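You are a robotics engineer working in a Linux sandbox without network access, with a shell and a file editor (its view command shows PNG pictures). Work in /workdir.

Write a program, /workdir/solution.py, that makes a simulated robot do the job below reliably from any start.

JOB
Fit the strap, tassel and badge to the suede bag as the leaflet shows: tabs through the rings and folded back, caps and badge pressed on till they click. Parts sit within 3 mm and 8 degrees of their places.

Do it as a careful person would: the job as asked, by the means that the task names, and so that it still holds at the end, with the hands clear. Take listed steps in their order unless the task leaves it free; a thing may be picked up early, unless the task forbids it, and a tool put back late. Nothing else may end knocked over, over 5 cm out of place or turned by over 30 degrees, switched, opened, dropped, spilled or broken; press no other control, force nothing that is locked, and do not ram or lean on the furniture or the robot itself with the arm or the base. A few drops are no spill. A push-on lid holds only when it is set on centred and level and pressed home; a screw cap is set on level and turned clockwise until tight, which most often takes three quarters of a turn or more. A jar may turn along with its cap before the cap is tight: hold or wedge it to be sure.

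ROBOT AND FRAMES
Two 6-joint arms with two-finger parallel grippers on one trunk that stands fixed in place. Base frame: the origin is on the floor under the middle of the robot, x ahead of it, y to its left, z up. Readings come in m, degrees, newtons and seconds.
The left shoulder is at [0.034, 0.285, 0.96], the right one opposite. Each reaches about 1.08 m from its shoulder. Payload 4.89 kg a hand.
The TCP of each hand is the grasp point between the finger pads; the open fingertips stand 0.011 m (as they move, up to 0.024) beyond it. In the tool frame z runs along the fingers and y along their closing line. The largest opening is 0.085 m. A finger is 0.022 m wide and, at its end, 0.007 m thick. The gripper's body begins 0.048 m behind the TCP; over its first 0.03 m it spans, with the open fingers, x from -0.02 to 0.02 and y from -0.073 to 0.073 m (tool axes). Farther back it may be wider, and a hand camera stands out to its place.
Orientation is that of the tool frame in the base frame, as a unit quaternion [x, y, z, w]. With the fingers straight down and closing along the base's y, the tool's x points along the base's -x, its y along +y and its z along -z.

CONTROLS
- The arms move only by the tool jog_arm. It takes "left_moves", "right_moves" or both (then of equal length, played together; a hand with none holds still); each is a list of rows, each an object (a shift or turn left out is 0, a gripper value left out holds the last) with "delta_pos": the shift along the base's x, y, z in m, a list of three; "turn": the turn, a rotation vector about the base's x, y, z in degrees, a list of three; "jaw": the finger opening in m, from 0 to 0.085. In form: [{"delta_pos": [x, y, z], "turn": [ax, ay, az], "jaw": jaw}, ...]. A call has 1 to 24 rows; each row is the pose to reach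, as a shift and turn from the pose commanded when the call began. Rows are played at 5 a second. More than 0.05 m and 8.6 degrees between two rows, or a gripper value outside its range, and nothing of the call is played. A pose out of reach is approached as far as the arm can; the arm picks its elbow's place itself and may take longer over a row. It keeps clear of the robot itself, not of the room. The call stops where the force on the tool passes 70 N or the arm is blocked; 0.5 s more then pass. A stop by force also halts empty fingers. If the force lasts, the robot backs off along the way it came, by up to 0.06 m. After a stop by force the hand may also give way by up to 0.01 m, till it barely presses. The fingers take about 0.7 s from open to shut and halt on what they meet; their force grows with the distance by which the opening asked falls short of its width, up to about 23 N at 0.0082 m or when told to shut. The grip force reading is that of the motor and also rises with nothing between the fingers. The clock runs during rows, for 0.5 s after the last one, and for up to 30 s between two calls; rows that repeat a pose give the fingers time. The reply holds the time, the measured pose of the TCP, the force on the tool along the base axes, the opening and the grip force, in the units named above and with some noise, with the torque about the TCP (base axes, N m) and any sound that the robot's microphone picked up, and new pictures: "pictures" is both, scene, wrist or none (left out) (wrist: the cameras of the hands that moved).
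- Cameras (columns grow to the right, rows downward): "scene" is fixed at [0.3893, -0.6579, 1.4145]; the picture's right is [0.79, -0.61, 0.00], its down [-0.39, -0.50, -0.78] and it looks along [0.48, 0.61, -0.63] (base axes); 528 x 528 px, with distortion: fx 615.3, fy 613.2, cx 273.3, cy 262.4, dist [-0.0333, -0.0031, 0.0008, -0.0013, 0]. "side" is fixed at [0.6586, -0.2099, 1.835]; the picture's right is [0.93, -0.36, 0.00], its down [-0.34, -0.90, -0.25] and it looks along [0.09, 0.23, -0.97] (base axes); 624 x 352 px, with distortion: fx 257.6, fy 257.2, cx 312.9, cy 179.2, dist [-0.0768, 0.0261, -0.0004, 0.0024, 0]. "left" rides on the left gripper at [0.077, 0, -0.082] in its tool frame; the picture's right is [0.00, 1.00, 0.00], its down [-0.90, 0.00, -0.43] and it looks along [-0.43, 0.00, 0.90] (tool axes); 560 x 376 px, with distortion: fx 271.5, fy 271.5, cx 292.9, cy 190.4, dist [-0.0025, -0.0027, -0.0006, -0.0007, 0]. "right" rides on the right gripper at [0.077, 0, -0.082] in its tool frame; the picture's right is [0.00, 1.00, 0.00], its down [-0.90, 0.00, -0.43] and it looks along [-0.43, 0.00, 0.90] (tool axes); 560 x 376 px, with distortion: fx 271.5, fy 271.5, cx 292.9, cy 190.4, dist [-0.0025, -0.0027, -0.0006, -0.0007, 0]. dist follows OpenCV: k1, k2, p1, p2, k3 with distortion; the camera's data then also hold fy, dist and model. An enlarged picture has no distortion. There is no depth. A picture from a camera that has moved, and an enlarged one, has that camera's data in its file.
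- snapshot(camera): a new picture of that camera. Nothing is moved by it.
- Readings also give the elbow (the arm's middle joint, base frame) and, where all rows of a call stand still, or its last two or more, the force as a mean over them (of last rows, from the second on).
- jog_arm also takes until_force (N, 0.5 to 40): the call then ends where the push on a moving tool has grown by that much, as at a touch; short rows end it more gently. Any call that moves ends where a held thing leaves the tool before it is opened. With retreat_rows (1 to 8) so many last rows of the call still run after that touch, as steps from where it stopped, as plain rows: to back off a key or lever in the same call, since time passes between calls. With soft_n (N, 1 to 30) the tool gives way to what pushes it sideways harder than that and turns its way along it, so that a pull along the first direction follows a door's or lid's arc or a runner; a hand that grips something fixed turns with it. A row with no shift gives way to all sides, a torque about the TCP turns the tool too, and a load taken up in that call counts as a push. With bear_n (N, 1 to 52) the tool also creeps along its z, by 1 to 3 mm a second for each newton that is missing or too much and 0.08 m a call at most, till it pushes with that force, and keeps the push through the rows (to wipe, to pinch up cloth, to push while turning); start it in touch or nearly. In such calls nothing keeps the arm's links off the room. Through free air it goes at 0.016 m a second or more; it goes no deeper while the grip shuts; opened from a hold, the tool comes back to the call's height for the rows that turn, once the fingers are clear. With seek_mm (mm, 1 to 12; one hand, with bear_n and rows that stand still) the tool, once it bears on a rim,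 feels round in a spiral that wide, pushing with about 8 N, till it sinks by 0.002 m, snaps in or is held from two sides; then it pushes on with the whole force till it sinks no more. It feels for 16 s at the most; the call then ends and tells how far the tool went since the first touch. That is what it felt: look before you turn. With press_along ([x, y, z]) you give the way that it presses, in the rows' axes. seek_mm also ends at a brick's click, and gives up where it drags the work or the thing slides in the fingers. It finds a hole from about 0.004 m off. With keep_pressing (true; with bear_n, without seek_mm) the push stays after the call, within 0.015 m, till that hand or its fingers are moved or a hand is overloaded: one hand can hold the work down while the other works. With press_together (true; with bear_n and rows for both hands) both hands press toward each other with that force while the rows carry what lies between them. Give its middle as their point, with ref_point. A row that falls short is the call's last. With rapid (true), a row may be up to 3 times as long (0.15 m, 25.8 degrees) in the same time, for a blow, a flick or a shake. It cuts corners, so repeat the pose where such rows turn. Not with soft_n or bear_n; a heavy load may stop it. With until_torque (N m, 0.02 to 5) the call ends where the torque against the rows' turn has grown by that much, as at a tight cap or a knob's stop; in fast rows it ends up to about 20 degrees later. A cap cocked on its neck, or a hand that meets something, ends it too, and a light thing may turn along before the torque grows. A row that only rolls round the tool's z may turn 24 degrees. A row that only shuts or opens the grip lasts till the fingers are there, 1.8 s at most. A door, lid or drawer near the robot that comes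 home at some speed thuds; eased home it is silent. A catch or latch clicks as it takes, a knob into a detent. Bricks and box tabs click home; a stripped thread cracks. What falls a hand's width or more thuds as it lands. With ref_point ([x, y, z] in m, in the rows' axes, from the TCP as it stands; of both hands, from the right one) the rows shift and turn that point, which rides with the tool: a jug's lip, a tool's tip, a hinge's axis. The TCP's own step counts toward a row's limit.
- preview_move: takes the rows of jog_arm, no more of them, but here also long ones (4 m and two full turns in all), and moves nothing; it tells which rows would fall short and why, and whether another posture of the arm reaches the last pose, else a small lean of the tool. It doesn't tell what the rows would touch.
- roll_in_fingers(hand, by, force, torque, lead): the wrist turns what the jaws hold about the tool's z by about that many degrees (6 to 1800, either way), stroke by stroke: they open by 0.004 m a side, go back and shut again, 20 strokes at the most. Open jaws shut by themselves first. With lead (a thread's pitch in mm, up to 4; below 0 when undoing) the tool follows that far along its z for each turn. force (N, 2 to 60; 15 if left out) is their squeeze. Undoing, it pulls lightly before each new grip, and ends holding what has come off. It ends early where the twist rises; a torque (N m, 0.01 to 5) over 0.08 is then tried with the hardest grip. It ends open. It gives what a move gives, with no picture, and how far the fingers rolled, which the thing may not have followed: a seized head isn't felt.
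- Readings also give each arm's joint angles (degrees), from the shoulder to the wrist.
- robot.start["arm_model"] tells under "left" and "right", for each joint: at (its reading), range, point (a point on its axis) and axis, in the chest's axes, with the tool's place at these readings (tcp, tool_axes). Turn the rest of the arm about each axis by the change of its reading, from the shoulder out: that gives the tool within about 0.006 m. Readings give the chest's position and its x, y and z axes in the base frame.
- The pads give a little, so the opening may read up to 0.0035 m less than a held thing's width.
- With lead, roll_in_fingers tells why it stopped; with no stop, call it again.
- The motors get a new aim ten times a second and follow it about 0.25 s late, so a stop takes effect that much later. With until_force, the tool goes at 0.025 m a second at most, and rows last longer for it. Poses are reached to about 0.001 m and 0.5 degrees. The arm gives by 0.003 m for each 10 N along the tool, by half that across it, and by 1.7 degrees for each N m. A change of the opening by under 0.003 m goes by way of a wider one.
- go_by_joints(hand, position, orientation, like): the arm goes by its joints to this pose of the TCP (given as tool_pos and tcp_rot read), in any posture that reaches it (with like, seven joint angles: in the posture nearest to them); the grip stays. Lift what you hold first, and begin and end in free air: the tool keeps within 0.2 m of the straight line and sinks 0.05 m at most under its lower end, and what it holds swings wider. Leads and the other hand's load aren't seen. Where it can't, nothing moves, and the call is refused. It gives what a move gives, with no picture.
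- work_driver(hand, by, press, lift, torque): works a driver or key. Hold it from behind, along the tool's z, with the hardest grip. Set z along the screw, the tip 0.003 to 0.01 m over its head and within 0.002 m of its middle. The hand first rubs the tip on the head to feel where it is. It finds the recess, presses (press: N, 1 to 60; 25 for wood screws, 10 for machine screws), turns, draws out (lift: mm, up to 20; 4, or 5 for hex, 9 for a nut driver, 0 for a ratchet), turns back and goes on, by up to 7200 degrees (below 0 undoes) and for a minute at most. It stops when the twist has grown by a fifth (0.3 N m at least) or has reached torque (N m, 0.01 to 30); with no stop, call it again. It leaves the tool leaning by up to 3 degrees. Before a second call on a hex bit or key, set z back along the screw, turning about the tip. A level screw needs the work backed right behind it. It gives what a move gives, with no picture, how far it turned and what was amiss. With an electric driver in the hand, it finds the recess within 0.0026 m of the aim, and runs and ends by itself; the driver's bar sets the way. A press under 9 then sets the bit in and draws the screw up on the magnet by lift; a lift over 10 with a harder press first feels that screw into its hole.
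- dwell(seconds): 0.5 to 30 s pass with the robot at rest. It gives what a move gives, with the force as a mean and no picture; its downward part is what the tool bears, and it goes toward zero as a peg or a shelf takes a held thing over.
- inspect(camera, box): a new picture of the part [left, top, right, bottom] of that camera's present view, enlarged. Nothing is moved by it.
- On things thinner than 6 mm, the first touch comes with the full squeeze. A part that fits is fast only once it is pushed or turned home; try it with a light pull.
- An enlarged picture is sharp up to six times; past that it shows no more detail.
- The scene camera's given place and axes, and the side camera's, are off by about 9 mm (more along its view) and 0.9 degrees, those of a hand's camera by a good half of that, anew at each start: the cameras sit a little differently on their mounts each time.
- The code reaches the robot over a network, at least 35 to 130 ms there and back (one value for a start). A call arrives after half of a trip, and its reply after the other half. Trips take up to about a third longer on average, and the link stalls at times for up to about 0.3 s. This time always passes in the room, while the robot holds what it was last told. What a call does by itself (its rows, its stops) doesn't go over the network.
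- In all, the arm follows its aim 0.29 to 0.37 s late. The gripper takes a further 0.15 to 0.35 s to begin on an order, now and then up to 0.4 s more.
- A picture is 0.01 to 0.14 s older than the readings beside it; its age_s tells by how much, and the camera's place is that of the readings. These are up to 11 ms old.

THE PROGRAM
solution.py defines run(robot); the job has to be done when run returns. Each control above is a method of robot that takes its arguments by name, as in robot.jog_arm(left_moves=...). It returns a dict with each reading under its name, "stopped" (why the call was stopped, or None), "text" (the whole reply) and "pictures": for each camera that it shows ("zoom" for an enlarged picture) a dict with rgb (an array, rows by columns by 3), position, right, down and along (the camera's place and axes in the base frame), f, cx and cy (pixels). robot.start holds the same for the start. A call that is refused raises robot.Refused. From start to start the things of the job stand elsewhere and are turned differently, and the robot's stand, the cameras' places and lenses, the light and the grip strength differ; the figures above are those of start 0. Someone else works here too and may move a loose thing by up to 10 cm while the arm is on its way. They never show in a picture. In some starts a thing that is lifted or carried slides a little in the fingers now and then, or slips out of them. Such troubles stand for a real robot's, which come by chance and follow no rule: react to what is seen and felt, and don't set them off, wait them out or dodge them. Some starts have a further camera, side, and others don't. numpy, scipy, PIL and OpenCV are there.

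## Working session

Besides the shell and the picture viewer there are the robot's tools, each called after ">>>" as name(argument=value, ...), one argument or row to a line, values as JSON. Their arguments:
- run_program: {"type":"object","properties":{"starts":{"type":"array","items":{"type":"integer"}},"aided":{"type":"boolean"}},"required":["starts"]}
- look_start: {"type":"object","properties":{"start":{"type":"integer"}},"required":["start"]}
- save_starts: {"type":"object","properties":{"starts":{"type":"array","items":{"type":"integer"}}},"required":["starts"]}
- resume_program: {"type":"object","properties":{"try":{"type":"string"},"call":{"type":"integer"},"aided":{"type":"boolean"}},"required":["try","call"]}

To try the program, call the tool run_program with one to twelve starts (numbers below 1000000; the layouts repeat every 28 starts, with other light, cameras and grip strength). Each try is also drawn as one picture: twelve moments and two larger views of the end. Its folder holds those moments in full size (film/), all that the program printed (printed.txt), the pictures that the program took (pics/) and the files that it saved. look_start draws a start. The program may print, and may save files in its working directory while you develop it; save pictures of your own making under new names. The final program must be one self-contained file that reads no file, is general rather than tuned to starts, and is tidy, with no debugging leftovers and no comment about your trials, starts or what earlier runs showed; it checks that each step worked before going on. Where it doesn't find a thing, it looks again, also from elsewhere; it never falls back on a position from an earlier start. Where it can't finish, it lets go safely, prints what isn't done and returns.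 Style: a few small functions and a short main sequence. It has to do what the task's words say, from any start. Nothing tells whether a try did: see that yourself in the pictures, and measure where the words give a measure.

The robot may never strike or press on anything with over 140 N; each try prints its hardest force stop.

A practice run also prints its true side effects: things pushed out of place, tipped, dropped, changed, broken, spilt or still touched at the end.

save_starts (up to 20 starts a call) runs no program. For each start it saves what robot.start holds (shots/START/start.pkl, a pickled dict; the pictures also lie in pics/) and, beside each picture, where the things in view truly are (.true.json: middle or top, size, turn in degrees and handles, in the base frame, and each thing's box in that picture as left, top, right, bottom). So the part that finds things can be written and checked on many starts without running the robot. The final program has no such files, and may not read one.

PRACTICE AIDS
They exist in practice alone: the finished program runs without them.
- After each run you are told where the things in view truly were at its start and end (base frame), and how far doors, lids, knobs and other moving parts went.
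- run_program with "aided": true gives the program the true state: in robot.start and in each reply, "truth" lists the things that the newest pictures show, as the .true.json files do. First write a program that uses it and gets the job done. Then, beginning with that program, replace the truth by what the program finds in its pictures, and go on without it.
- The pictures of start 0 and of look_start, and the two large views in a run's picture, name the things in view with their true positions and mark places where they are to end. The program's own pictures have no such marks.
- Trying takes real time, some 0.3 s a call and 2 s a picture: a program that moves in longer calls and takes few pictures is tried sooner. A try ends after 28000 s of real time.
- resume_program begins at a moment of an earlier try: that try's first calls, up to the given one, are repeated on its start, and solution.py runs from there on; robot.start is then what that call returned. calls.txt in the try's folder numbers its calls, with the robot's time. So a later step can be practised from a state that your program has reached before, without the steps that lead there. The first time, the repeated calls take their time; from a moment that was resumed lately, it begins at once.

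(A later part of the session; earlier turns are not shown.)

```bash
cd /workdir && cat src/d_vision.py src/e_bench.py
```

```text
# ---------------------------------------------------------------- pictures

EDGE_BINS = 12
# Middle and spread of each colour, in log(red / blue) and log(green / mean of red and blue).
COLOURS = {"table": (-0.27, 0.03, 0.11, 0.06), "suede": (0.85, 0.08, 0.2, 0.06), "wood": (0.63, 0.12, 0.2, 0.06),
           "leather": (0.44, -0.05, 0.3, 0.06), "brass": (1.16, 0.5, 0.42, 0.22), "red": (1.1, -0.36, 0.4, 0.13),
           "chrome": (0.03, 0.08, 0.17, 0.17), "strap": (0.45, -0.01, 0.33, 0.08),
           "grain": (0.42, -0.045, 0.3, 0.04), "lining": (0.56, 0.035, 0.17, 0.035)}


def fill_hull(image, pixels, value):
    cv2.fillConvexPoly(image, cv2.convexHull(pixels.clip(-2e4, 2e4).round().astype(np.int32)), value)
    return image


def edge_points(logs):
    """The edges of a picture, to a fraction of a pixel: their places, their normals' angles, their weights."""
    smooth = cv2.GaussianBlur(logs, (0, 0), 0.8)
    dx, dy = (cv2.Scharr(smooth, cv2.CV_32F, i, 1 - i, scale=1 / 32) for i in (1, 0))
    xx, yy, xy = (dx * dx).mean(2), (dy * dy).mean(2), (dx * dy).mean(2)
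    strength = np.sqrt(np.hypot(xx - yy, 2 * xy))
    grain, halo = max(0.008, 3.5 * np.percentile(strength, 40)), 0.2 * cv2.dilate(strength, np.ones((9, 9)))
    rows, columns = np.nonzero(strength > np.maximum(grain, halo))
    angles = np.arctan2(2 * xy[rows, columns], (xx - yy)[rows, columns]) / 2
    normals = np.column_stack([np.cos(angles), np.sin(angles)])
    places = np.column_stack([columns, rows])
    foot, before, peak, after, other_foot = (ndimage.map_coordinates(strength, (places + k * normals).T[::-1], order=1)
                                             for k in (-2.5, -1, 0, 1, 2.5))
    rise = peak - np.minimum(foot, other_foot)
    crest = (peak > before) & (peak >= after) & (np.minimum(before, after) > 0) & (rise > np.maximum(grain, 0.45 * peak))
    offset = (after - before)[crest] / (2 * (2 * peak - before - after)[crest])
    return places[crest] + offset[:, None] * normals[crest], angles[crest], 1 / (1 + (0.015 / rise[crest]) ** 2)


class View:
    """A picture from a hand's camera, with its edges and colours."""

    def __init__(self, hand, picture):
        self.hand = hand
        self.tool = hand.offset @ camera_pose(picture) @ inverse(MOUNT)
        self.focal, self.centre = picture["f"], np.array([picture["cx"], picture["cy"]]) - 0.5
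        red, green, blue = cv2.split(cv2.blur(np.log(np.asarray(picture["rgb"], np.float32) + 6), (3, 3)))
        self.tints = np.dstack([red - blue, green - (red + blue) / 2])
        self.size = red.shape[::-1]
        self.clear = self.clear_of_fingers(hand.width)
        self.maps = {}
        places, angles, weights = edge_points(np.log(np.asarray(picture["rgb"], np.float32) + 25))
        keep = self.sample(self.clear, places)
        self.weights = np.append(weights[keep], 0)
        self.index_edges(places[keep], angles[keep])

    @property
    def pose(self):
        return self.tool @ self.hand.mount

    def pixels(self, points):
        """Where points in the camera's frame are in the picture."""
        return self.centre + self.focal * points[..., :2] / np.maximum(points[..., 2:], 0.01)

    def project(self, points):
        return self.pixels(carry(inverse(self.pose), points))

    def cells(self, pixels):
        return tuple(np.clip(pixels[..., i] + 0.5, 0, self.size[i] - 1).astype(int) for i in (1, 0))

    def sample(self, image, pixels):
        return image[self.cells(pixels)]

    def clear_of_fingers(self, width):
        clear = np.zeros(self.size[::-1], np.uint8)
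        clear[2:-2, 2:-2] = 1
        for finger in finger_sections(width, margin=0.0005):
            sections = self.pixels(carry(inverse(self.hand.mount), finger))
            for pair in zip(sections, sections[1:]):
                fill_hull(clear, np.vstack(pair), 0)
        return clear > 0

    def blank_out(self, points):
        """Leaves out of account what a convex thing hides."""
        self.clear = fill_hull(np.uint8(self.clear), self.project(points), 0) > 0

    def index_edges(self, places, angles):
        """Notes for each pixel and direction the nearest edge, and for each edge its plane through the eye."""
        normals = np.column_stack([np.cos(angles), np.sin(angles)])
        planes = unit(np.column_stack([normals, -np.sum(normals * (places - self.centre), 1) / self.focal]))
        self.places = np.vstack([places, [1e4, 1e4]]).astype(np.float32)
        self.planes = np.vstack([planes, [0, 0, 0]]).astype(np.float32)
        self.nearest = np.full((EDGE_BINS, *self.clear.shape), -1, np.int32)
        for k in range(EDGE_BINS):
            chosen = np.flatnonzero(np.abs(np.sin(angles - k * np.pi / EDGE_BINS)) < 0.29)
            if len(chosen):
                numbers = np.full(self.clear.shape, -1, np.int32)
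                numbers[self.cells(places[chosen])] = chosen
                labels = cv2.distanceTransformWithLabels(np.uint8(numbers < 0), cv2.DIST_L2, 5,
                                                         labelType=cv2.DIST_LABEL_PIXEL)[1]
                self.nearest[k] = numbers[numbers >= 0][labels - 1]

    def colour(self, name):
        """How well each pixel has a colour, from 0 to 1."""
        if name not in self.maps:
            misfit = np.sum(((self.tints - self.hand.cast - COLOURS[name][:2]) / COLOURS[name][2:]) ** 2, -1)
            self.maps[name] = self.clear / (1 + (misfit / 1.5) ** 2)
        return self.maps[name]

    def match(self, shape, poses):
        """For a shape at each pose: its outline in the camera's frame, which samples of it are in sight,
        and for each the nearest edge's plane, weight and distance."""
        local = (inverse(self.pose) @ poses).astype(np.float32)
        axes, origin = local[:, :3, :3].transpose(0, 2, 1), local[:, None, :3, 3]
        rim, shown = shape.rim(-(origin @ local[:, :3, :3])[:, 0])
        rim, along = rim @ axes + origin, shape.along @ axes
        course = along[..., :2] * rim[..., 2:] - rim[..., :2] * along[..., 2:]
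        bins = np.rint(np.arctan2(course[..., 0], -course[..., 1]) * EDGE_BINS / np.pi).astype(int) % EDGE_BINS
        pixels = self.pixels(rim)
        rows, columns = self.cells(pixels)
        edges = self.nearest[bins, rows, columns]
        apart = np.maximum(np.linalg.norm(self.places[edges] - pixels, axis=-1) - 1, 0) * np.abs(rim[..., 2]) / self.focal
        planes = self.planes[edges]
        miss = np.maximum(apart, np.abs(np.sum(planes * rim, -1)))
        return rim, shown & self.clear[rows, columns], planes, self.weights[edges], miss


# ---------------------------------------------------------------- fitting shapes to pictures

def colour_likeness(shape, views, poses):
    """How well the colours at each pose are the shape's, from 0 to 1."""
    shares = []
    for colour, probes in shape.probes:
        points, normals = carry(poses, probes[:, :3]), probes[:, 3:6] @ poses[:, :3, :3].transpose(0, 2, 1)
        fitting, probed = 0.35, 0.5
        for view in views:
            pixels = view.project(points)
            in_sight = view.sample(view.clear, pixels) & (np.sum(normals * unit(view.pose[:3, 3] - points), -1) >= probes[:, 6])
            fitting = fitting + np.sum(in_sight * (1 - np.abs(view.sample(view.colour(colour), pixels) - probes[:, 7])), 1)
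            probed = probed + in_sight.sum(1)
        shares.append(fitting / probed)
    return np.exp(np.mean(np.log(shares), 0))


def likeness(shape, views, poses, tolerance):
    """How well the pictures show a shape at each pose, from 0 to 1."""
    poses = np.reshape(poses, (-1, 4, 4))
    if len(poses) > 200:
        return np.concatenate([likeness(shape, views, batch, tolerance) for batch in batches(poses, 200)])
    found, sought = 0.0, 0.0
    for view in views:
        _, shown, _, weights, miss = view.match(shape, poses)
        found = found + np.sum(shown * weights / (1 + (miss / tolerance) ** 2), 1)
        sought = sought + shown.sum(1) + 12 * shown.any(1)
    return found / np.maximum(sought, 1) * colour_likeness(shape, views, poses)


def settle(shape, views, poses, freedom, tolerances, axes=np.eye(4)):
    """Draws each pose to the nearest edges. freedom is how far it may well shift (m) and turn (degrees)
    along and about the given axes."""
    poses = np.array(poses, float).reshape(-1, 4, 4)
    basis = np.kron(np.eye(2), axes[:3, :3]) * [*freedom[:3], *np.radians(freedom[3:])]
    gone = np.zeros((len(poses), 6, 1))
    for tolerance in tolerances:
        stiffness, pull = np.tile(np.eye(6), (len(poses), 1, 1)), -gone
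        for view in views:
            rim, shown, planes, weights, miss = view.match(shape, poses)
            normals, levers = planes @ view.pose[:3, :3].T, carry(view.pose, rim) - poses[:, None, :3, 3]
            slopes = np.concatenate([normals, np.cross(levers, normals)], -1) @ basis
            weighted = slopes.transpose(0, 2, 1) * (shown * weights * (tolerance / (tolerance ** 2 + miss ** 2)) ** 2)[:, None]
            stiffness = stiffness + weighted @ slopes
            pull = pull - weighted @ np.sum(planes * rim, -1, keepdims=True)
        step = np.linalg.solve(stiffness, pull)
        gone += step
        twist = step[..., 0] @ basis.T
        poses[:, :3, :3] = Rotation.from_rotvec(twist[:, 3:]).as_matrix() @ poses[:, :3, :3]
        poses[:, :3, 3] += twist[:, :3]
    return poses


def search(shape, views, seeds, freedom, reach, tolerance, axes=np.eye(4)):
    """The likeness and pose of the best fit, from seeds that are off by up to reach."""
    poses = np.reshape(seeds, (-1, 4, 4))
    for keep, tolerances in zip((60, 20, 8), np.split(np.geomspace(reach, tolerance, 12), 3)):
        scores = likeness(shape, views, poses, tolerances[0])
        poses = settle(shape, views, poses[np.argsort(-scores)[:keep]], freedom, tolerances, axes)
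    scores = likeness(shape, views, poses, tolerance)
    return scores.max(), poses[scores.argmax()]


def batches(items, size):
    return [items[first:first + size] for first in range(0, len(items), size)]


def scattered(poses, spread, step, heights=0.0):
    """Copies of poses, shifted over a square."""
    span = np.arange(-spread, spread + step / 2, step)
    return every(shift(*grid(span, span, heights).T), poses)


# ---------------------------------------------------------------- the bench

CELL = 0.002
CELLS = np.stack(np.meshgrid(np.arange(0.4, 1.2, CELL), np.arange(-0.9, 0.9, CELL), TABLE, indexing="ij"), -1)[:, :, 0]
BOARD_CORNERS = grid([-0.1, 0.1], [-0.12, 0.12], 0)


def plan_pixels(points):
    """The columns and rows of points on a plan of the work area."""
    return (points[..., 1::-1] - CELLS[0, 0, 1::-1]) / CELL


def on_plan(plan, points):
    column, row = np.moveaxis(plan_pixels(points) + 0.5, -1, 0).astype(int)
    return plan[row.clip(0, plan.shape[0] - 1), column.clip(0, plan.shape[1] - 1)]


def pile(heights, points):
    """Raises a plan of heights to the top of a convex thing."""
    covered = fill_hull(np.zeros(heights.shape, np.uint8), plan_pixels(points), 1) > 0
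    heights[covered] = np.maximum(heights[covered], points[:, 2].max())


def standing(top):
    """The corners of a thing's top, with those under them on the table."""
    return np.vstack([top, top * (1, 1, 0) + TABLE * UP])


def widened(plan, margin):
    return cv2.dilate(plan, cv2.getStructuringElement(cv2.MORPH_ELLIPSE, (2 * round(margin / CELL) + 1,) * 2))


def depth_within(region):
    return cv2.distanceTransform(np.uint8(region), cv2.DIST_L2, 5) * CELL


def clearance(heights, poses, hull):
    """How far a thing at each pose is above a plan of heights."""
    poses = np.reshape(poses, (-1, 4, 4))
    lots = (carry(batch, hull) for batch in batches(poses, 500))
    return np.concatenate([[], *(np.min(points[..., 2] - on_plan(heights, points), 1) for points in lots)])


def colour_plan(views, colour, cells, hidden_by=()):
    """The most that any picture shows of a colour at each cell; -1 where none shows the cell."""
    plans = []
    for view in views:
        image = np.where(view.clear, view.colour(colour), -1).astype(np.float32)
        for points in hidden_by:
            fill_hull(image, view.project(points), -1)
        plans.append(view.sample(image, view.project(cells)))
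    return np.max(plans, 0)


def best_stretch(votes):
    sums = np.cumsum(votes)
    end = np.argmax(sums - np.minimum.accumulate(sums))
    return slice(end - np.argmin(sums[end::-1]), end + 1)


class Bench:
    """The robot, and what it knows of the table and of the work on it."""

    def __init__(self, robot):
        self.body = Body(robot)
        self.bag = self.board = self.tall = self.lay = None
        self.table = self.clutter = np.zeros(CELLS.shape[:2], bool)
        self.folds = dict.fromkeys(TABS, 0.0)
        self.filled, self.laid_out, self.shakes = set(), False, 0
        self.lead, self.duds = None, []    # where the part being fetched was last, and where none could be had

    def map_table(self, views):
        """Notes how far the table reaches and what else lies on it. What is broad, like the leaflet, is taken to be tall."""
        blue = colour_plan(views, "table", CELLS, [standing(carry(self.board, 1.04 * BOARD_CORNERS)), *self.bag_hulls()])
        votes = (blue >= 0) * (blue - 0.45)
        front = best_stretch(votes[:, np.abs(CELLS[0, :, 1]) < 0.55].sum(1)).start
        self.table = np.zeros_like(self.table)
        self.table[front:, best_stretch(votes[front:front + 150].sum(0))] = True
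        other = (depth_within(self.table) > 0.006) & (blue >= 0) & (blue < 0.5)
        self.clutter = ndimage.binary_opening(other, np.ones((2, 2)))
        broad = np.float32(widened(np.uint8(depth_within(self.clutter) > 0.04), 0.07) * self.clutter)
        if broad.any():
            fill_hull(broad, plan_pixels(CELLS[broad > 0]), 1)
        self.tall = TABLE + (2 * depth_within(broad)).clip(0, 0.3)

    def bag_hulls(self):
        return [standing(carry(self.bag, 1.04 * BAG_CORNERS)), *map(self.tab_hull, TABS)]

    def tab_hull(self, tab):
        return carry(self.bag @ tab.blade(self.folds[tab]), grid([-0.013, 0.013], [-0.006, 0.0014], [0, tab.length]))

    def ground(self):
        """A plan of the heights of what a part may lie on."""
        heights = np.full(CELLS.shape[:2], TABLE, np.float32)
        for corners in (BOARD_CORNERS, *(grid(*np.transpose(rail)) for rail in RAILS)):
            pile(heights, carry(self.board, corners))
        pile(heights, carry(self.bag, BAG_CORNERS))
        return heights

    def obstacles(self, margin, but=None):
        """A plan of the heights of what the hands must not strike."""
        heights = np.maximum(self.ground(), self.tall)
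        for tab in TABS:
            pile(heights, self.tab_hull(tab))
            for stud in tab.studs:
                pile(heights, carry(self.bag @ stud, [STUD_TOP * UP]))
        for seat in self.filled:
            if seat is not but:
                pile(heights, carry(self.bag @ seat.pose, seat.part.hull * (1, 1, 1 if seat.tab is None else 0.3)))
        return widened(heights, margin)

    def note_lying(self, part, pose, there):
        self.clutter = fill_hull(np.uint8(self.clutter), plan_pixels(carry(pose, 1.5 * part.hull)), int(there)) > 0

    def free_spot(self, hand, wish):
        """A point of bare table near a given one, well within reach and well away from the edges."""
        room = depth_within(self.table & ~self.clutter & (self.obstacles(0.01) < TABLE + 0.001))
        stretch = np.linalg.norm((CELLS - hand.base)[..., :2], axis=-1)
        cost = (np.linalg.norm(CELLS - wish, axis=-1) + 3 * (stretch - 0.82).clip(0)
                - 5 * room.clip(0, 0.055) - 2 * depth_within(self.table).clip(0, 0.15))
        return CELLS.reshape(-1, 3)[cost.argmin()]


# ---------------------------------------------------------------- getting about

def way_over(bench, hand, goal, headroom):
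    """Rows to a pose in free air that pass over everything, no higher than they need be."""
    rows = np.array([hand.pose, *hand.route(goal, step=0.035)])
    hull = hand_hull(hand.width, 0.045)
    if hand.load:
        hull = np.vstack([hull, carry(inverse(hand.load.grip), hand.load.part.hull)])
    level = rows[:, 2, 3] + (headroom - clearance(bench.obstacles(0.03), rows, hull)).clip(0)
    rows = at_height(rows, np.minimum(np.maximum.accumulate(level), np.maximum.accumulate(level[::-1])[::-1]))
    rows = hand.drawn_in(rows)
    return hand.route(*rows[gap(rows, hand.pose) > 1e-4], goal)


def travel(bench, hand, goal, jaw=None, headroom=0.018):
    park(bench, [other for other in bench.body.hands if other is not hand])
    expect_arrival(hand, bench.body.play({hand: way_over(bench, hand, goal, headroom)}, jaw), goal)


def expect_arrival(hand, reply, goal):
    if hand.load and hand.width < hand.load.width - 0.004:
        raise Setback(f"the {hand.load.part.name} slipped out of the fingers")
    if reply["stopped"] or gap(hand.pose, goal) > 0.012:
        raise Setback(f"the {hand.side} hand did not get through: {reply['stopped']}")


def park(bench, hands):
    """Takes hands up and aside, where their cameras overlook the table."""
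    routes = {hand: hand.route(hand.drawn_in(at_height(hand.pose, max(hand.pose[2, 3], 0.92))), hand.rest)
              for hand in hands if gap(hand.pose, hand.rest) > 0.01 or angle(hand.pose, hand.rest) > 3}
    if routes:
        reply = bench.body.play(routes, WIDEST)
        for hand in routes:
            expect_arrival(hand, reply, hand.rest)


def hidden(bench, hand, tools, point):
    """Whether something large stands between a point and the hand's camera, at each pose of the tool."""
    rays = point + np.linspace(0.1, 1, 19)[:, None] * ((tools @ hand.mount)[:, None, :3, 3] - point)
    return np.any(rays[..., 2] < on_plan(np.maximum(bench.ground(), bench.tall), rays), 1)


def viewpoint(bench, hand, point, distance, roll=None, lean=0):
    """A pose from which the hand's camera sees a point, as near to a roll of the wrist and a lean as may be."""
    leans, rolls, backs = grid(np.arange(0, 51, 5), np.arange(-160, 161, 20), distance + np.array([0, 0.04, 0.1, 0.2])).T
    along = pointing(bearing(point - hand.base), leans)[:, :3, 2]
    poses = hand.rolled(point - backs[:, None] * along, along, rolls)
    cost = np.abs(leans - lean) + 0.5 * np.abs(rolls - (hand.roll(hand.pose) if roll is None else roll)) + 400 * backs
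    free = hand.reaches(poses, 0.012) & (clearance(bench.obstacles(0.02), poses, hand_hull(hand.width, WIDEST)) > 0.015)
    return poses[np.argmin(cost + 100 * hidden(bench, hand, poses, point) + 1e4 * ~free)]
```

```bash
cd /workdir && cat src/f_finding.py src/f_strap.py
```

```text
# ---------------------------------------------------------------- finding the bag

FLAT, LOOSE, FREE = (0.01, 0.01, 0.00003, 0, 0, 10), (0.01, 0.01, 0.003, 6, 6, 10), (0.02, 0.02, 0.02, 3, 3, 5)
LEAST_LIKENESS, SURE_LIKENESS = 0.3, 0.44


def find_flat(shape, views, colour, z):
    """The likeness and pose of a large thing that lies level with its top at height z."""
    cells = CELLS[::8, ::8] + (z - TABLE) * UP
    plan = cv2.GaussianBlur(colour_plan(views, colour, cells).clip(0), (0, 0), 3)
    peaks = plan == ndimage.maximum_filter(plan, 7)
    middles = cells[peaks][np.argsort(-plan[peaks])[:3]]
    seeds = scattered(every(shift(*middles.T), turn(z=np.arange(0, 360, 12))), 0.06, 0.015)
    seeds = seeds[np.argsort(-colour_likeness(shape, views, seeds))[:200]]
    score, pose = max((search(shape, [view], seeds, (0.02, 0.02, 0.005, 0.5, 0.5, 10), 0.012, 0.001) for view in views),
                      key=lambda fit: fit[0] * likeness(shape, views, fit[1], 0.01)[0])
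    return score, shift(*pose[:2, 3], z) @ turn(z=heading(pose))


def balance_colours(view):
    """Takes the camera's colour cast from the table."""
    view.hand.cast = np.median(view.tints[(view.colour("table") > 0.15) & (view.tints[..., 0] < 0)], 0) - COLOURS["table"][:2]
    view.maps.clear()


def survey(bench):
    """Overlooks the table with both hands, and finds the bag and the board."""
    park(bench, bench.body.hands)
    views = [hand.look() for hand in bench.body.hands]
    for view in views:
        balance_colours(view)
    for hand in (*bench.body.hands, None):
        bag_score, bag = find_flat(BAG, views, "suede", BAG_TOP)
        board_score, board = find_flat(BOARD, views, "wood", BOARD_TOP)
        if min(bag_score, board_score) > LEAST_LIKENESS:
            bench.bag, bench.board = bag, board
            bench.map_table(views)
            return
        if hand:
            hand.move(shift(0.05, -0.25 * hand.sign) @ hand.rest)
            views.append(hand.look())
            park(bench, [hand])
    raise Setback("the bag or the board is not to be seen")


def calibrate(bench, hand):
    """Learns how the camera sits on the hand, from views of the bag with the wrist rolled three ways."""
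    views, fits = [], []
    for roll, lean in ((-120, 0), (0, 20), (120, 0)):
        travel(bench, hand, viewpoint(bench, hand, carry(bench.bag, (0, 0.02, 0)), 0.14, roll, lean), WIDEST)
        views.append(hand.look())
        fits.append(search(BAG, views[-1:], scattered(bench.bag, 0.016, 0.008, [-0.008, 0, 0.008]), FREE, 0.006, 0.0004))
    edges = [view.match(BAG, pose[None]) for view, (_, pose) in zip(views, fits)]
    points = [carry(inverse(pose) @ view.pose, rim[0]) for view, (_, pose), (rim, *_) in zip(views, fits, edges)]

    def poses(values):
        return MOUNT @ shift(*values[:3] / 100) @ turn(*values[3:6]), bench.bag @ shift(*values[6:8] / 10) @ turn(z=10 * values[8])

    def misses(values):
        mount, bag = poses(values)
        return np.concatenate([values, *(
            (np.sum(planes * carry(inverse(view.tool @ mount) @ bag, rim), -1) * weights / 0.001)[shown & (miss < 0.0006)]
            for view, rim, (_, shown, planes, weights, miss) in zip(views, points, edges))])

    before = hand.mount
    hand.mount, bag = poses(least_squares(misses, np.zeros(9)).x)
    if min(likeness(BAG, [view], bag, 0.0005)[0] / max(score, 0.4) for view, (score, _) in zip(views, fits)) < 0.75:
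        hand.mount = before
        raise Setback("the views of the bag do not agree")
    bench.bag = bag


def track_bag(bench, view):
    """Brings the bag's pose up to date."""
    seeds = scattered(bench.bag @ turn(z=[-3, 0, 3]), 0.01, 0.002)
    score, pose = search(BAG, [view], seeds, (0.01, 0.01, 0, 0, 0, 3), 0.002, 0.0004)
    if score < 0.8 * LEAST_LIKENESS:
        raise Setback("the bag is not where it was")
    bench.bag = pose


def track_board(bench, view):
    """Brings the board's pose up to date, if a view shows enough of it."""
    score, pose = search(BOARD, [view], scattered(bench.board, 0.008, 0.002), (0.004, 0.004, 0, 0, 0, 1), 0.002, 0.0005)
    if score > LEAST_LIKENESS:
        bench.board = pose


def measure_fold(bench, view, tab):
    """By how many degrees a tab leans over. Its base looks like a folded tab, so only a pressed tab may pass for one."""
    folds = np.arange(-28, 91.0)
    scores, raised_up = likeness(tab.shape, [view], bench.bag @ tab.blade(folds), 0.0005), folds < 66
    if bench.folds[tab] < 70 or scores[raised_up].max() > 0.78 * scores.max():
        bench.folds[tab] = folds[np.argmax(raised_up * scores * (1 - np.abs(folds - min(bench.folds[tab], 45)) / 160))]
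    return bench.folds[tab]


# ---------------------------------------------------------------- finding parts

def size_of(part):
    return 2 * np.linalg.norm(part.hull, axis=1).max()


def lying_poses(part, points, rests):
    """For each point of the ground, the poses in which a part may lie over it."""
    yaws = turn(z=np.arange(0, 360, 45 if part is CAP else 18))
    return every(shift(*np.transpose(points)), yaws, rests, inverse(part.heart))


def passing_through(plan):
    """How much of what a plan shows runs on to both sides of each cell, as a strap does but at its ends."""
    offsets = CELL * np.mgrid[-22:23, -22:23]
    radius = np.hypot(*offsets) + 1e-9
    band = 1.0 * (np.abs(radius - 0.037) < 0.007)
    total, *lopsided = (cv2.filter2D(plan, -1, kernel) for kernel in (band, *(band * offsets / radius)))
    return total - np.hypot(*lopsided)


def look_past_fitted(bench, hand, *focus):
    """A view in which the parts that are fitted already are blanked out."""
    view = hand.look(*focus)
    for seat in bench.filled:
        view.blank_out(carry(bench.bag @ seat.pose, 1.15 * seat.part.hull))
    return view


def is_hung(bench, part, pose):
    return any(gap(pose @ inverse(seat.pose) @ seat.tab.root, bench.bag @ seat.tab.root) < 0.025
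               for seat in bench.filled if seat.part is part and seat.tab)


def spots(bench, view, part, region):
    """Points of a region where a picture may show a loose part, the likeliest first."""
    cells = np.dstack([CELLS[..., :2], bench.ground()])
    on_bag = cells[..., 2] > RAIL_TOP + 0.01
    plans = [colour_plan([view], part.colour, cells + 0.007 * UP, hulls) for hulls in ([], bench.bag_hulls())]
    plan = cv2.GaussianBlur(np.where(on_bag, *plans).clip(0), (0, 0), 1.7)
    plan -= cv2.morphologyEx(plan, cv2.MORPH_OPEN, np.ones((17, 17)))
    plan *= region & (bench.tall < TABLE + 0.01) & (CELLS[..., 0] < 1.1)
    if part is CAP:
        plan *= widened(colour_plan([view], "red", cells + 0.007 * UP), 0.008) < 0.5
    if part is RING:
        fill_hull(plan, plan_pixels(carry(bench.bag, grid([-0.165, 0.165], [-0.12, 0.09], 0))), 0)
    ridge = (plan > 0.12) & (plan > 0.9 * widened(plan, 0.006))
    if part is RING:
        plan /= 1 + (passing_through(plan * (plan > 0.08) * ~on_bag) / 8).clip(0, 4)
    points = thinned(cells[ridge][np.argsort(-plan[ridge])], 0.007)[:240]
    if not len(points):
        return points
    scores = likeness(part.shape, [view], lying_poses(part, points, part.rests), 0.002).reshape(len(points), -1).max(1)
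    return points[np.argsort(-scores * np.sqrt(on_plan(plan, points)) / (1 + on_plan(on_bag, points)))]


def thinned(points, spacing):
    chosen = []
    while len(points):
        chosen.append(points[0])
        points = beyond(points, points[0], spacing)
    return np.reshape(chosen, (-1, 3))


def beyond(points, middle, radius):
    return points[np.linalg.norm((points - middle)[:, :2], axis=1) > radius]


def sharpness(view, point):
    """How closely the edges of a picture can be expected to fit."""
    return max(0.0002, np.linalg.norm(view.pose[:3, 3] - point) / view.focal)


def refit(part, views, poses, freedom, spread=0.003):
    """The likeness and pose of a part that lies about as given."""
    seeds = scattered(poses, spread, 0.0015)
    return search(part.shape, views, seeds, freedom, 0.0015, sharpness(views[-1], seeds[0, :3, 3]))


def evidence(part, views, fit):
    """A fit counts for more, the more of the part's outline it accounts for."""
    score, pose = fit
    return score * np.sqrt(sum(view.match(part.shape, pose[None])[1].sum() for view in views))


def fit_lying(part, views, points):
    """The likeness and pose of a part that lies in any way over one of some points of the ground."""
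    fits = []
    for rest in part.rests:
        rough = search(part.shape, views, lying_poses(part, points, rest), FLAT, 0.003, 0.001)[1]
        reverse = shift(*rough[:3, 3]) @ turn(z=180) @ shift(*-rough[:3, 3]) @ rough
        fits += [refit(part, views, pose, FLAT) for pose in (rough, reverse)]
    fits.sort(key=lambda fit: -evidence(part, views, fit))
    if part is CAP:
        return fits[0]
    skews = turn(*grid([-10, 0, 10], [-18, 0, 18], [-8, 0, 8]).T)
    askew = max((refit(part, views, every(pose, skews), LOOSE, 0.0015) for _, pose in fits[:2 * len(views)]),
                key=lambda fit: evidence(part, views, fit))
    return askew if askew[0] > 1.15 * fits[0][0] else fits[0]


def sightings(bench, hand, part, wanted, region):
    """The poses of so many loose parts of a kind as the hand's camera shows in a region from where it is."""
    points, fits = spots(bench, look_past_fitted(bench, hand), part, region), []
    for dud in bench.duds:
        points = beyond(points, dud, 0.012)
    for rank in range(6):
        if not len(points) or sum(score > SURE_LIKENESS * 0.85 ** rank for score, _ in fits) >= wanted:
            break
        near = points[np.linalg.norm(points - points[0], axis=1) < 0.45 * size_of(part)]
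        score, pose = fit_lying(part, [look_past_fitted(bench, hand, points[0], 0.03 + 1.5 * size_of(part))], near)
        points = beyond(points, points[0], 0.005 + 0.25 * size_of(part))
        if score > 0.8 * LEAST_LIKENESS and all(gap(pose, other) > 0.3 * size_of(part) for _, other in fits):
            points = beyond(points, (pose @ part.heart)[:3, 3], 0.01 + 0.25 * size_of(part))
            fits.append((score * 0.85 ** rank, pose))
    return [pose for _, pose in sorted(fits, key=lambda fit: -fit[0])[:wanted]]


def lookouts(bench, part):
    """The hands and poses from which to look for a part, the most promising first."""
    if bench.lead:
        hand, point = bench.lead
        yield hand, viewpoint(bench, hand, point, 0.1)
    for hand in [bench.body.left] if part is RING else bench.body.hands[::-1]:
        yield hand, hand.rest
        for x, y, lean in ((0.74, 0.1, 5), (0.74, 0.56, 5), (0.88, 0.3, 10)):
            yield hand, shift(x, y * hand.sign, 1.08) @ pointing(0, lean)


def close_views(bench, hand, part, pose):
    """Yields a growing list of close views of a part, each from another side."""
    views, roll = [], hand.roll(hand.pose)
    while True:
        travel(bench, hand, viewpoint(bench, hand, pose[:3, 3], 0.07 + 0.4 * size_of(part), roll), 0.06)
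        views.append(look_past_fitted(bench, hand, pose[:3, 3], 0.035 + size_of(part)))
        yield views
        roll = hand.roll(hand.pose) - np.copysign(90, hand.roll(hand.pose))


def examine(bench, hand, part, pose):
    """The pose of a part as close views show it, or None; one is enough if it plainly lies face up."""
    heart = (pose @ part.heart)[:3, 3]
    points = heart + grid([-0.005, 0, 0.005], [-0.005, 0, 0.005], 0)
    points[:, 2] = on_plan(bench.ground(), points)
    for views in close_views(bench, hand, part, pose):
        score, pose = fit_lying(part, views, points)
        if score < 0.4 * len(views) * LEAST_LIKENESS or is_hung(bench, part, pose):
            bench.duds.append(heart)
            return None
        if len(views) > 1 or (tilt(pose) < 1 and score > SURE_LIKENESS):
            bench.lead = hand, heart
            return pose


def locate(bench, part):
    """A hand that sees a loose part of a kind, and how that part lies. Of the two rings, one that lies face up goes first."""
    for hand, lookout in lookouts(bench, part):
        travel(bench, hand, lookout, WIDEST)
        poses = sightings(bench, hand, part, 2 if part is RING and not bench.filled else 1, bench.table)
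        for rough in sorted(poses, key=lambda pose: tilt(pose) // 60):
            pose = examine(bench, hand, part, rough)
            if pose is not None:
                return hand, pose
    bench.duds.clear()
    raise Astray(f"no loose {part.name} is to be seen")


# ---------------------------------------------------------------- following the strap

# How the strap lies: the poses of its links from a ring on, and by how many degrees it is wound up.
Lay = namedtuple("Lay", "links winding")


def link_fit(view, poses):
    """The logarithm of how well a picture shows a link of the strap at each pose."""
    rim, shown, _, weights, miss = view.match(STRAP_LINK, poses)
    borders, spine = view.pixels(rim), view.project(carry(poses, STRAP_LINK.place * (0, 1, 0)))
    across = unit(spine[:, 1:2] - spine[:, :1])[..., ::-1] * (1, -1)
    outside = borders + 4 * across * np.sign(np.sum(across * (borders - spine), -1, keepdims=True))
    found = weights / (1 + (miss / 0.0015) ** 2) * (1 - 0.7 * view.sample(view.colour("strap"), outside))
    return np.log((np.where(shown, found, 0.4).mean(1) + 0.25) * colour_likeness(STRAP_LINK, [view], poses) ** 1.5 + 0.02)


def link_cost(bench, links, earlier):
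    """What speaks against links: that they sink into the table, run onto the bag, or double back on earlier ones."""
    borders, middles = carry(links, STRAP_LINK.place), links[:, :3, 3]
    sunk = np.max((TABLE - borders[..., 2]).clip(0) * on_plan(bench.table, borders - (0.015, 0, 0)), 1)
    on_bag = np.all(np.abs(carry(inverse(bench.bag), middles)[:, :2]) < (0.15, 0.1), 1)
    return 100 * sunk + on_bag + 0.5 * np.any(np.linalg.norm(earlier - middles[:, None], axis=-1) < LINK, 1)


def follow_strap(bench, views, ring, seat, ends, chance):
    """Follows the strap link by link from a ring that is taken to be a seat's, to its other end if that is known.
    Returns a score and the links' poses."""
    side = -np.sign(seat.pose[0, 3])
    chains, scores, strains = (ring @ STRAP_END)[None, None], np.zeros(1), np.zeros((1, 3))
    for number, at_ease in enumerate(STRAP_AT_EASE * (1, side, side), 1):
        parents = chance.integers(len(chains), size=6000)
        changes = chance.laplace(size=(len(parents), 3))
        strains = strains[parents] * (0.8, 0.5, 0) + changes * (20, 9, 3.5)
        half_turns = turn(*(at_ease + strains).T / 2)
        links = chains[parents, -1] @ half_turns @ shift(y=LINK)
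        short = sum((gap(links, end) - 0.07 - LINK * (len(STRAP_AT_EASE) - number)).clip(0) for end in ends)
        scores = (scores[parents] + np.mean([link_fit(view, links) for view in views], 0) - 30 * short
                  - link_cost(bench, links, chains[parents, :-2, :3, 3])
                  - 0.04 * np.abs(changes).sum(1) - np.sum((strains / (250, 50, 18)) ** 2, 1))
        order = np.argsort(-scores)
        kinds = np.rint(links[order, :3] * (3, 3, 0, 330)).astype(int)
        kept = order[np.sort(np.unique(kinds, axis=0, return_index=True)[1])][:300]
        chains = np.concatenate([chains[parents[kept]], (links @ half_turns)[kept, None]], 1)
        scores, strains = scores[kept], strains[kept]
    return np.exp(scores[0] / len(STRAP_AT_EASE)), chains[0]


def winding(links):
    """Twist plus writhe of the strap in degrees, with its ends led straight up. It is 0 for a strap at ease."""
    def solid_angle(a, b, c):
        return 2 * np.arctan2(np.sum(a * np.cross(b, c), -1), 1 + np.sum(a * b + b * c + c * a, -1))

    twist = turn_between(np.eye(4), inverse(links[:-1]) @ links[1:])[:, 1].sum()
    spine = np.array([raised(links[0], 9), *links, raised(links[-1], 9)])[:, :3, 3]
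    chords = unit(spine[None] - spine[:, None])
    first, second, third, fourth = chords[:-1, :-1], chords[1:, :-1], chords[1:, 1:], chords[:-1, 1:]
    return twist + np.degrees(np.triu(solid_angle(first, second, third) + solid_angle(first, third, fourth), 2).sum())


def read_strap(bench, hand, ring, seats):
    """Looks at the strap from three sides and notes how it lies. Returns the one of some seats that a ring belongs on."""
    middle = (carry(ring, (0, 0.06, 0)) - hand.base) * (1, 1, 0)
    middle = hand.base + unit(middle) * min(np.linalg.norm(middle), 0.72)
    views = []
    for yaw in (-100, 0, 100)[::1 if hand.roll(hand.pose) > 0 else -1]:
        travel(bench, hand, at_height(shift(*middle), TABLE + 0.32) @ turn(z=yaw) @ shift(-0.12) @ pointing(0), WIDEST)
        views.append(hand.look())
    hung = [bench.bag @ seat.tab.root @ turn(z=180) for seat in RING_SEATS if seat not in seats and seat in bench.filled]
    chance = np.random.default_rng(0)
    readings = [(*follow_strap(bench, views, ring, seat, hung, chance), seat) for seat in (4 * seats)[:4]]
    score, links, seat = max(readings, key=lambda reading: reading[0])
    links = np.array([*links[:-1], *hung])
    bench.lay = Lay(links, winding(links)) if score > 0.34 else None
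    return seat


def is_tangled(bench):
    """Whether the strap could not be followed, while shaking it out may still help."""
    return bench.lay is None and bench.shakes < 2


def spin(pose):
    """The bearing that a ring's bar would have with the strap's end swung straight down."""
    bar, along = pose[..., :3, 0], pose[..., :3, 1]
    return bearing(bar + along * bar[..., 2:] / (1.001 - along[..., 2:]))


def winding_after(lay, *moves):
    """How far the strap is wound up after some moves, or 0 if its lay is not known.
    A move is a hand, its grip, and the ring's poses before and after."""
    if lay is None:
        return 0
    total = lay.winding
    for hand, grip, start, goal in moves:
        rolled = hand.roll(start @ grip) - hand.roll(goal @ grip)
        before, after = (bearing((pose - lay.links[-1])[..., 3]) for pose in (start, goal))
        total = total + rolled + wrapped(spin(goal) - spin(start) - rolled) - 2 * wrapped(after - before)
    return total
```

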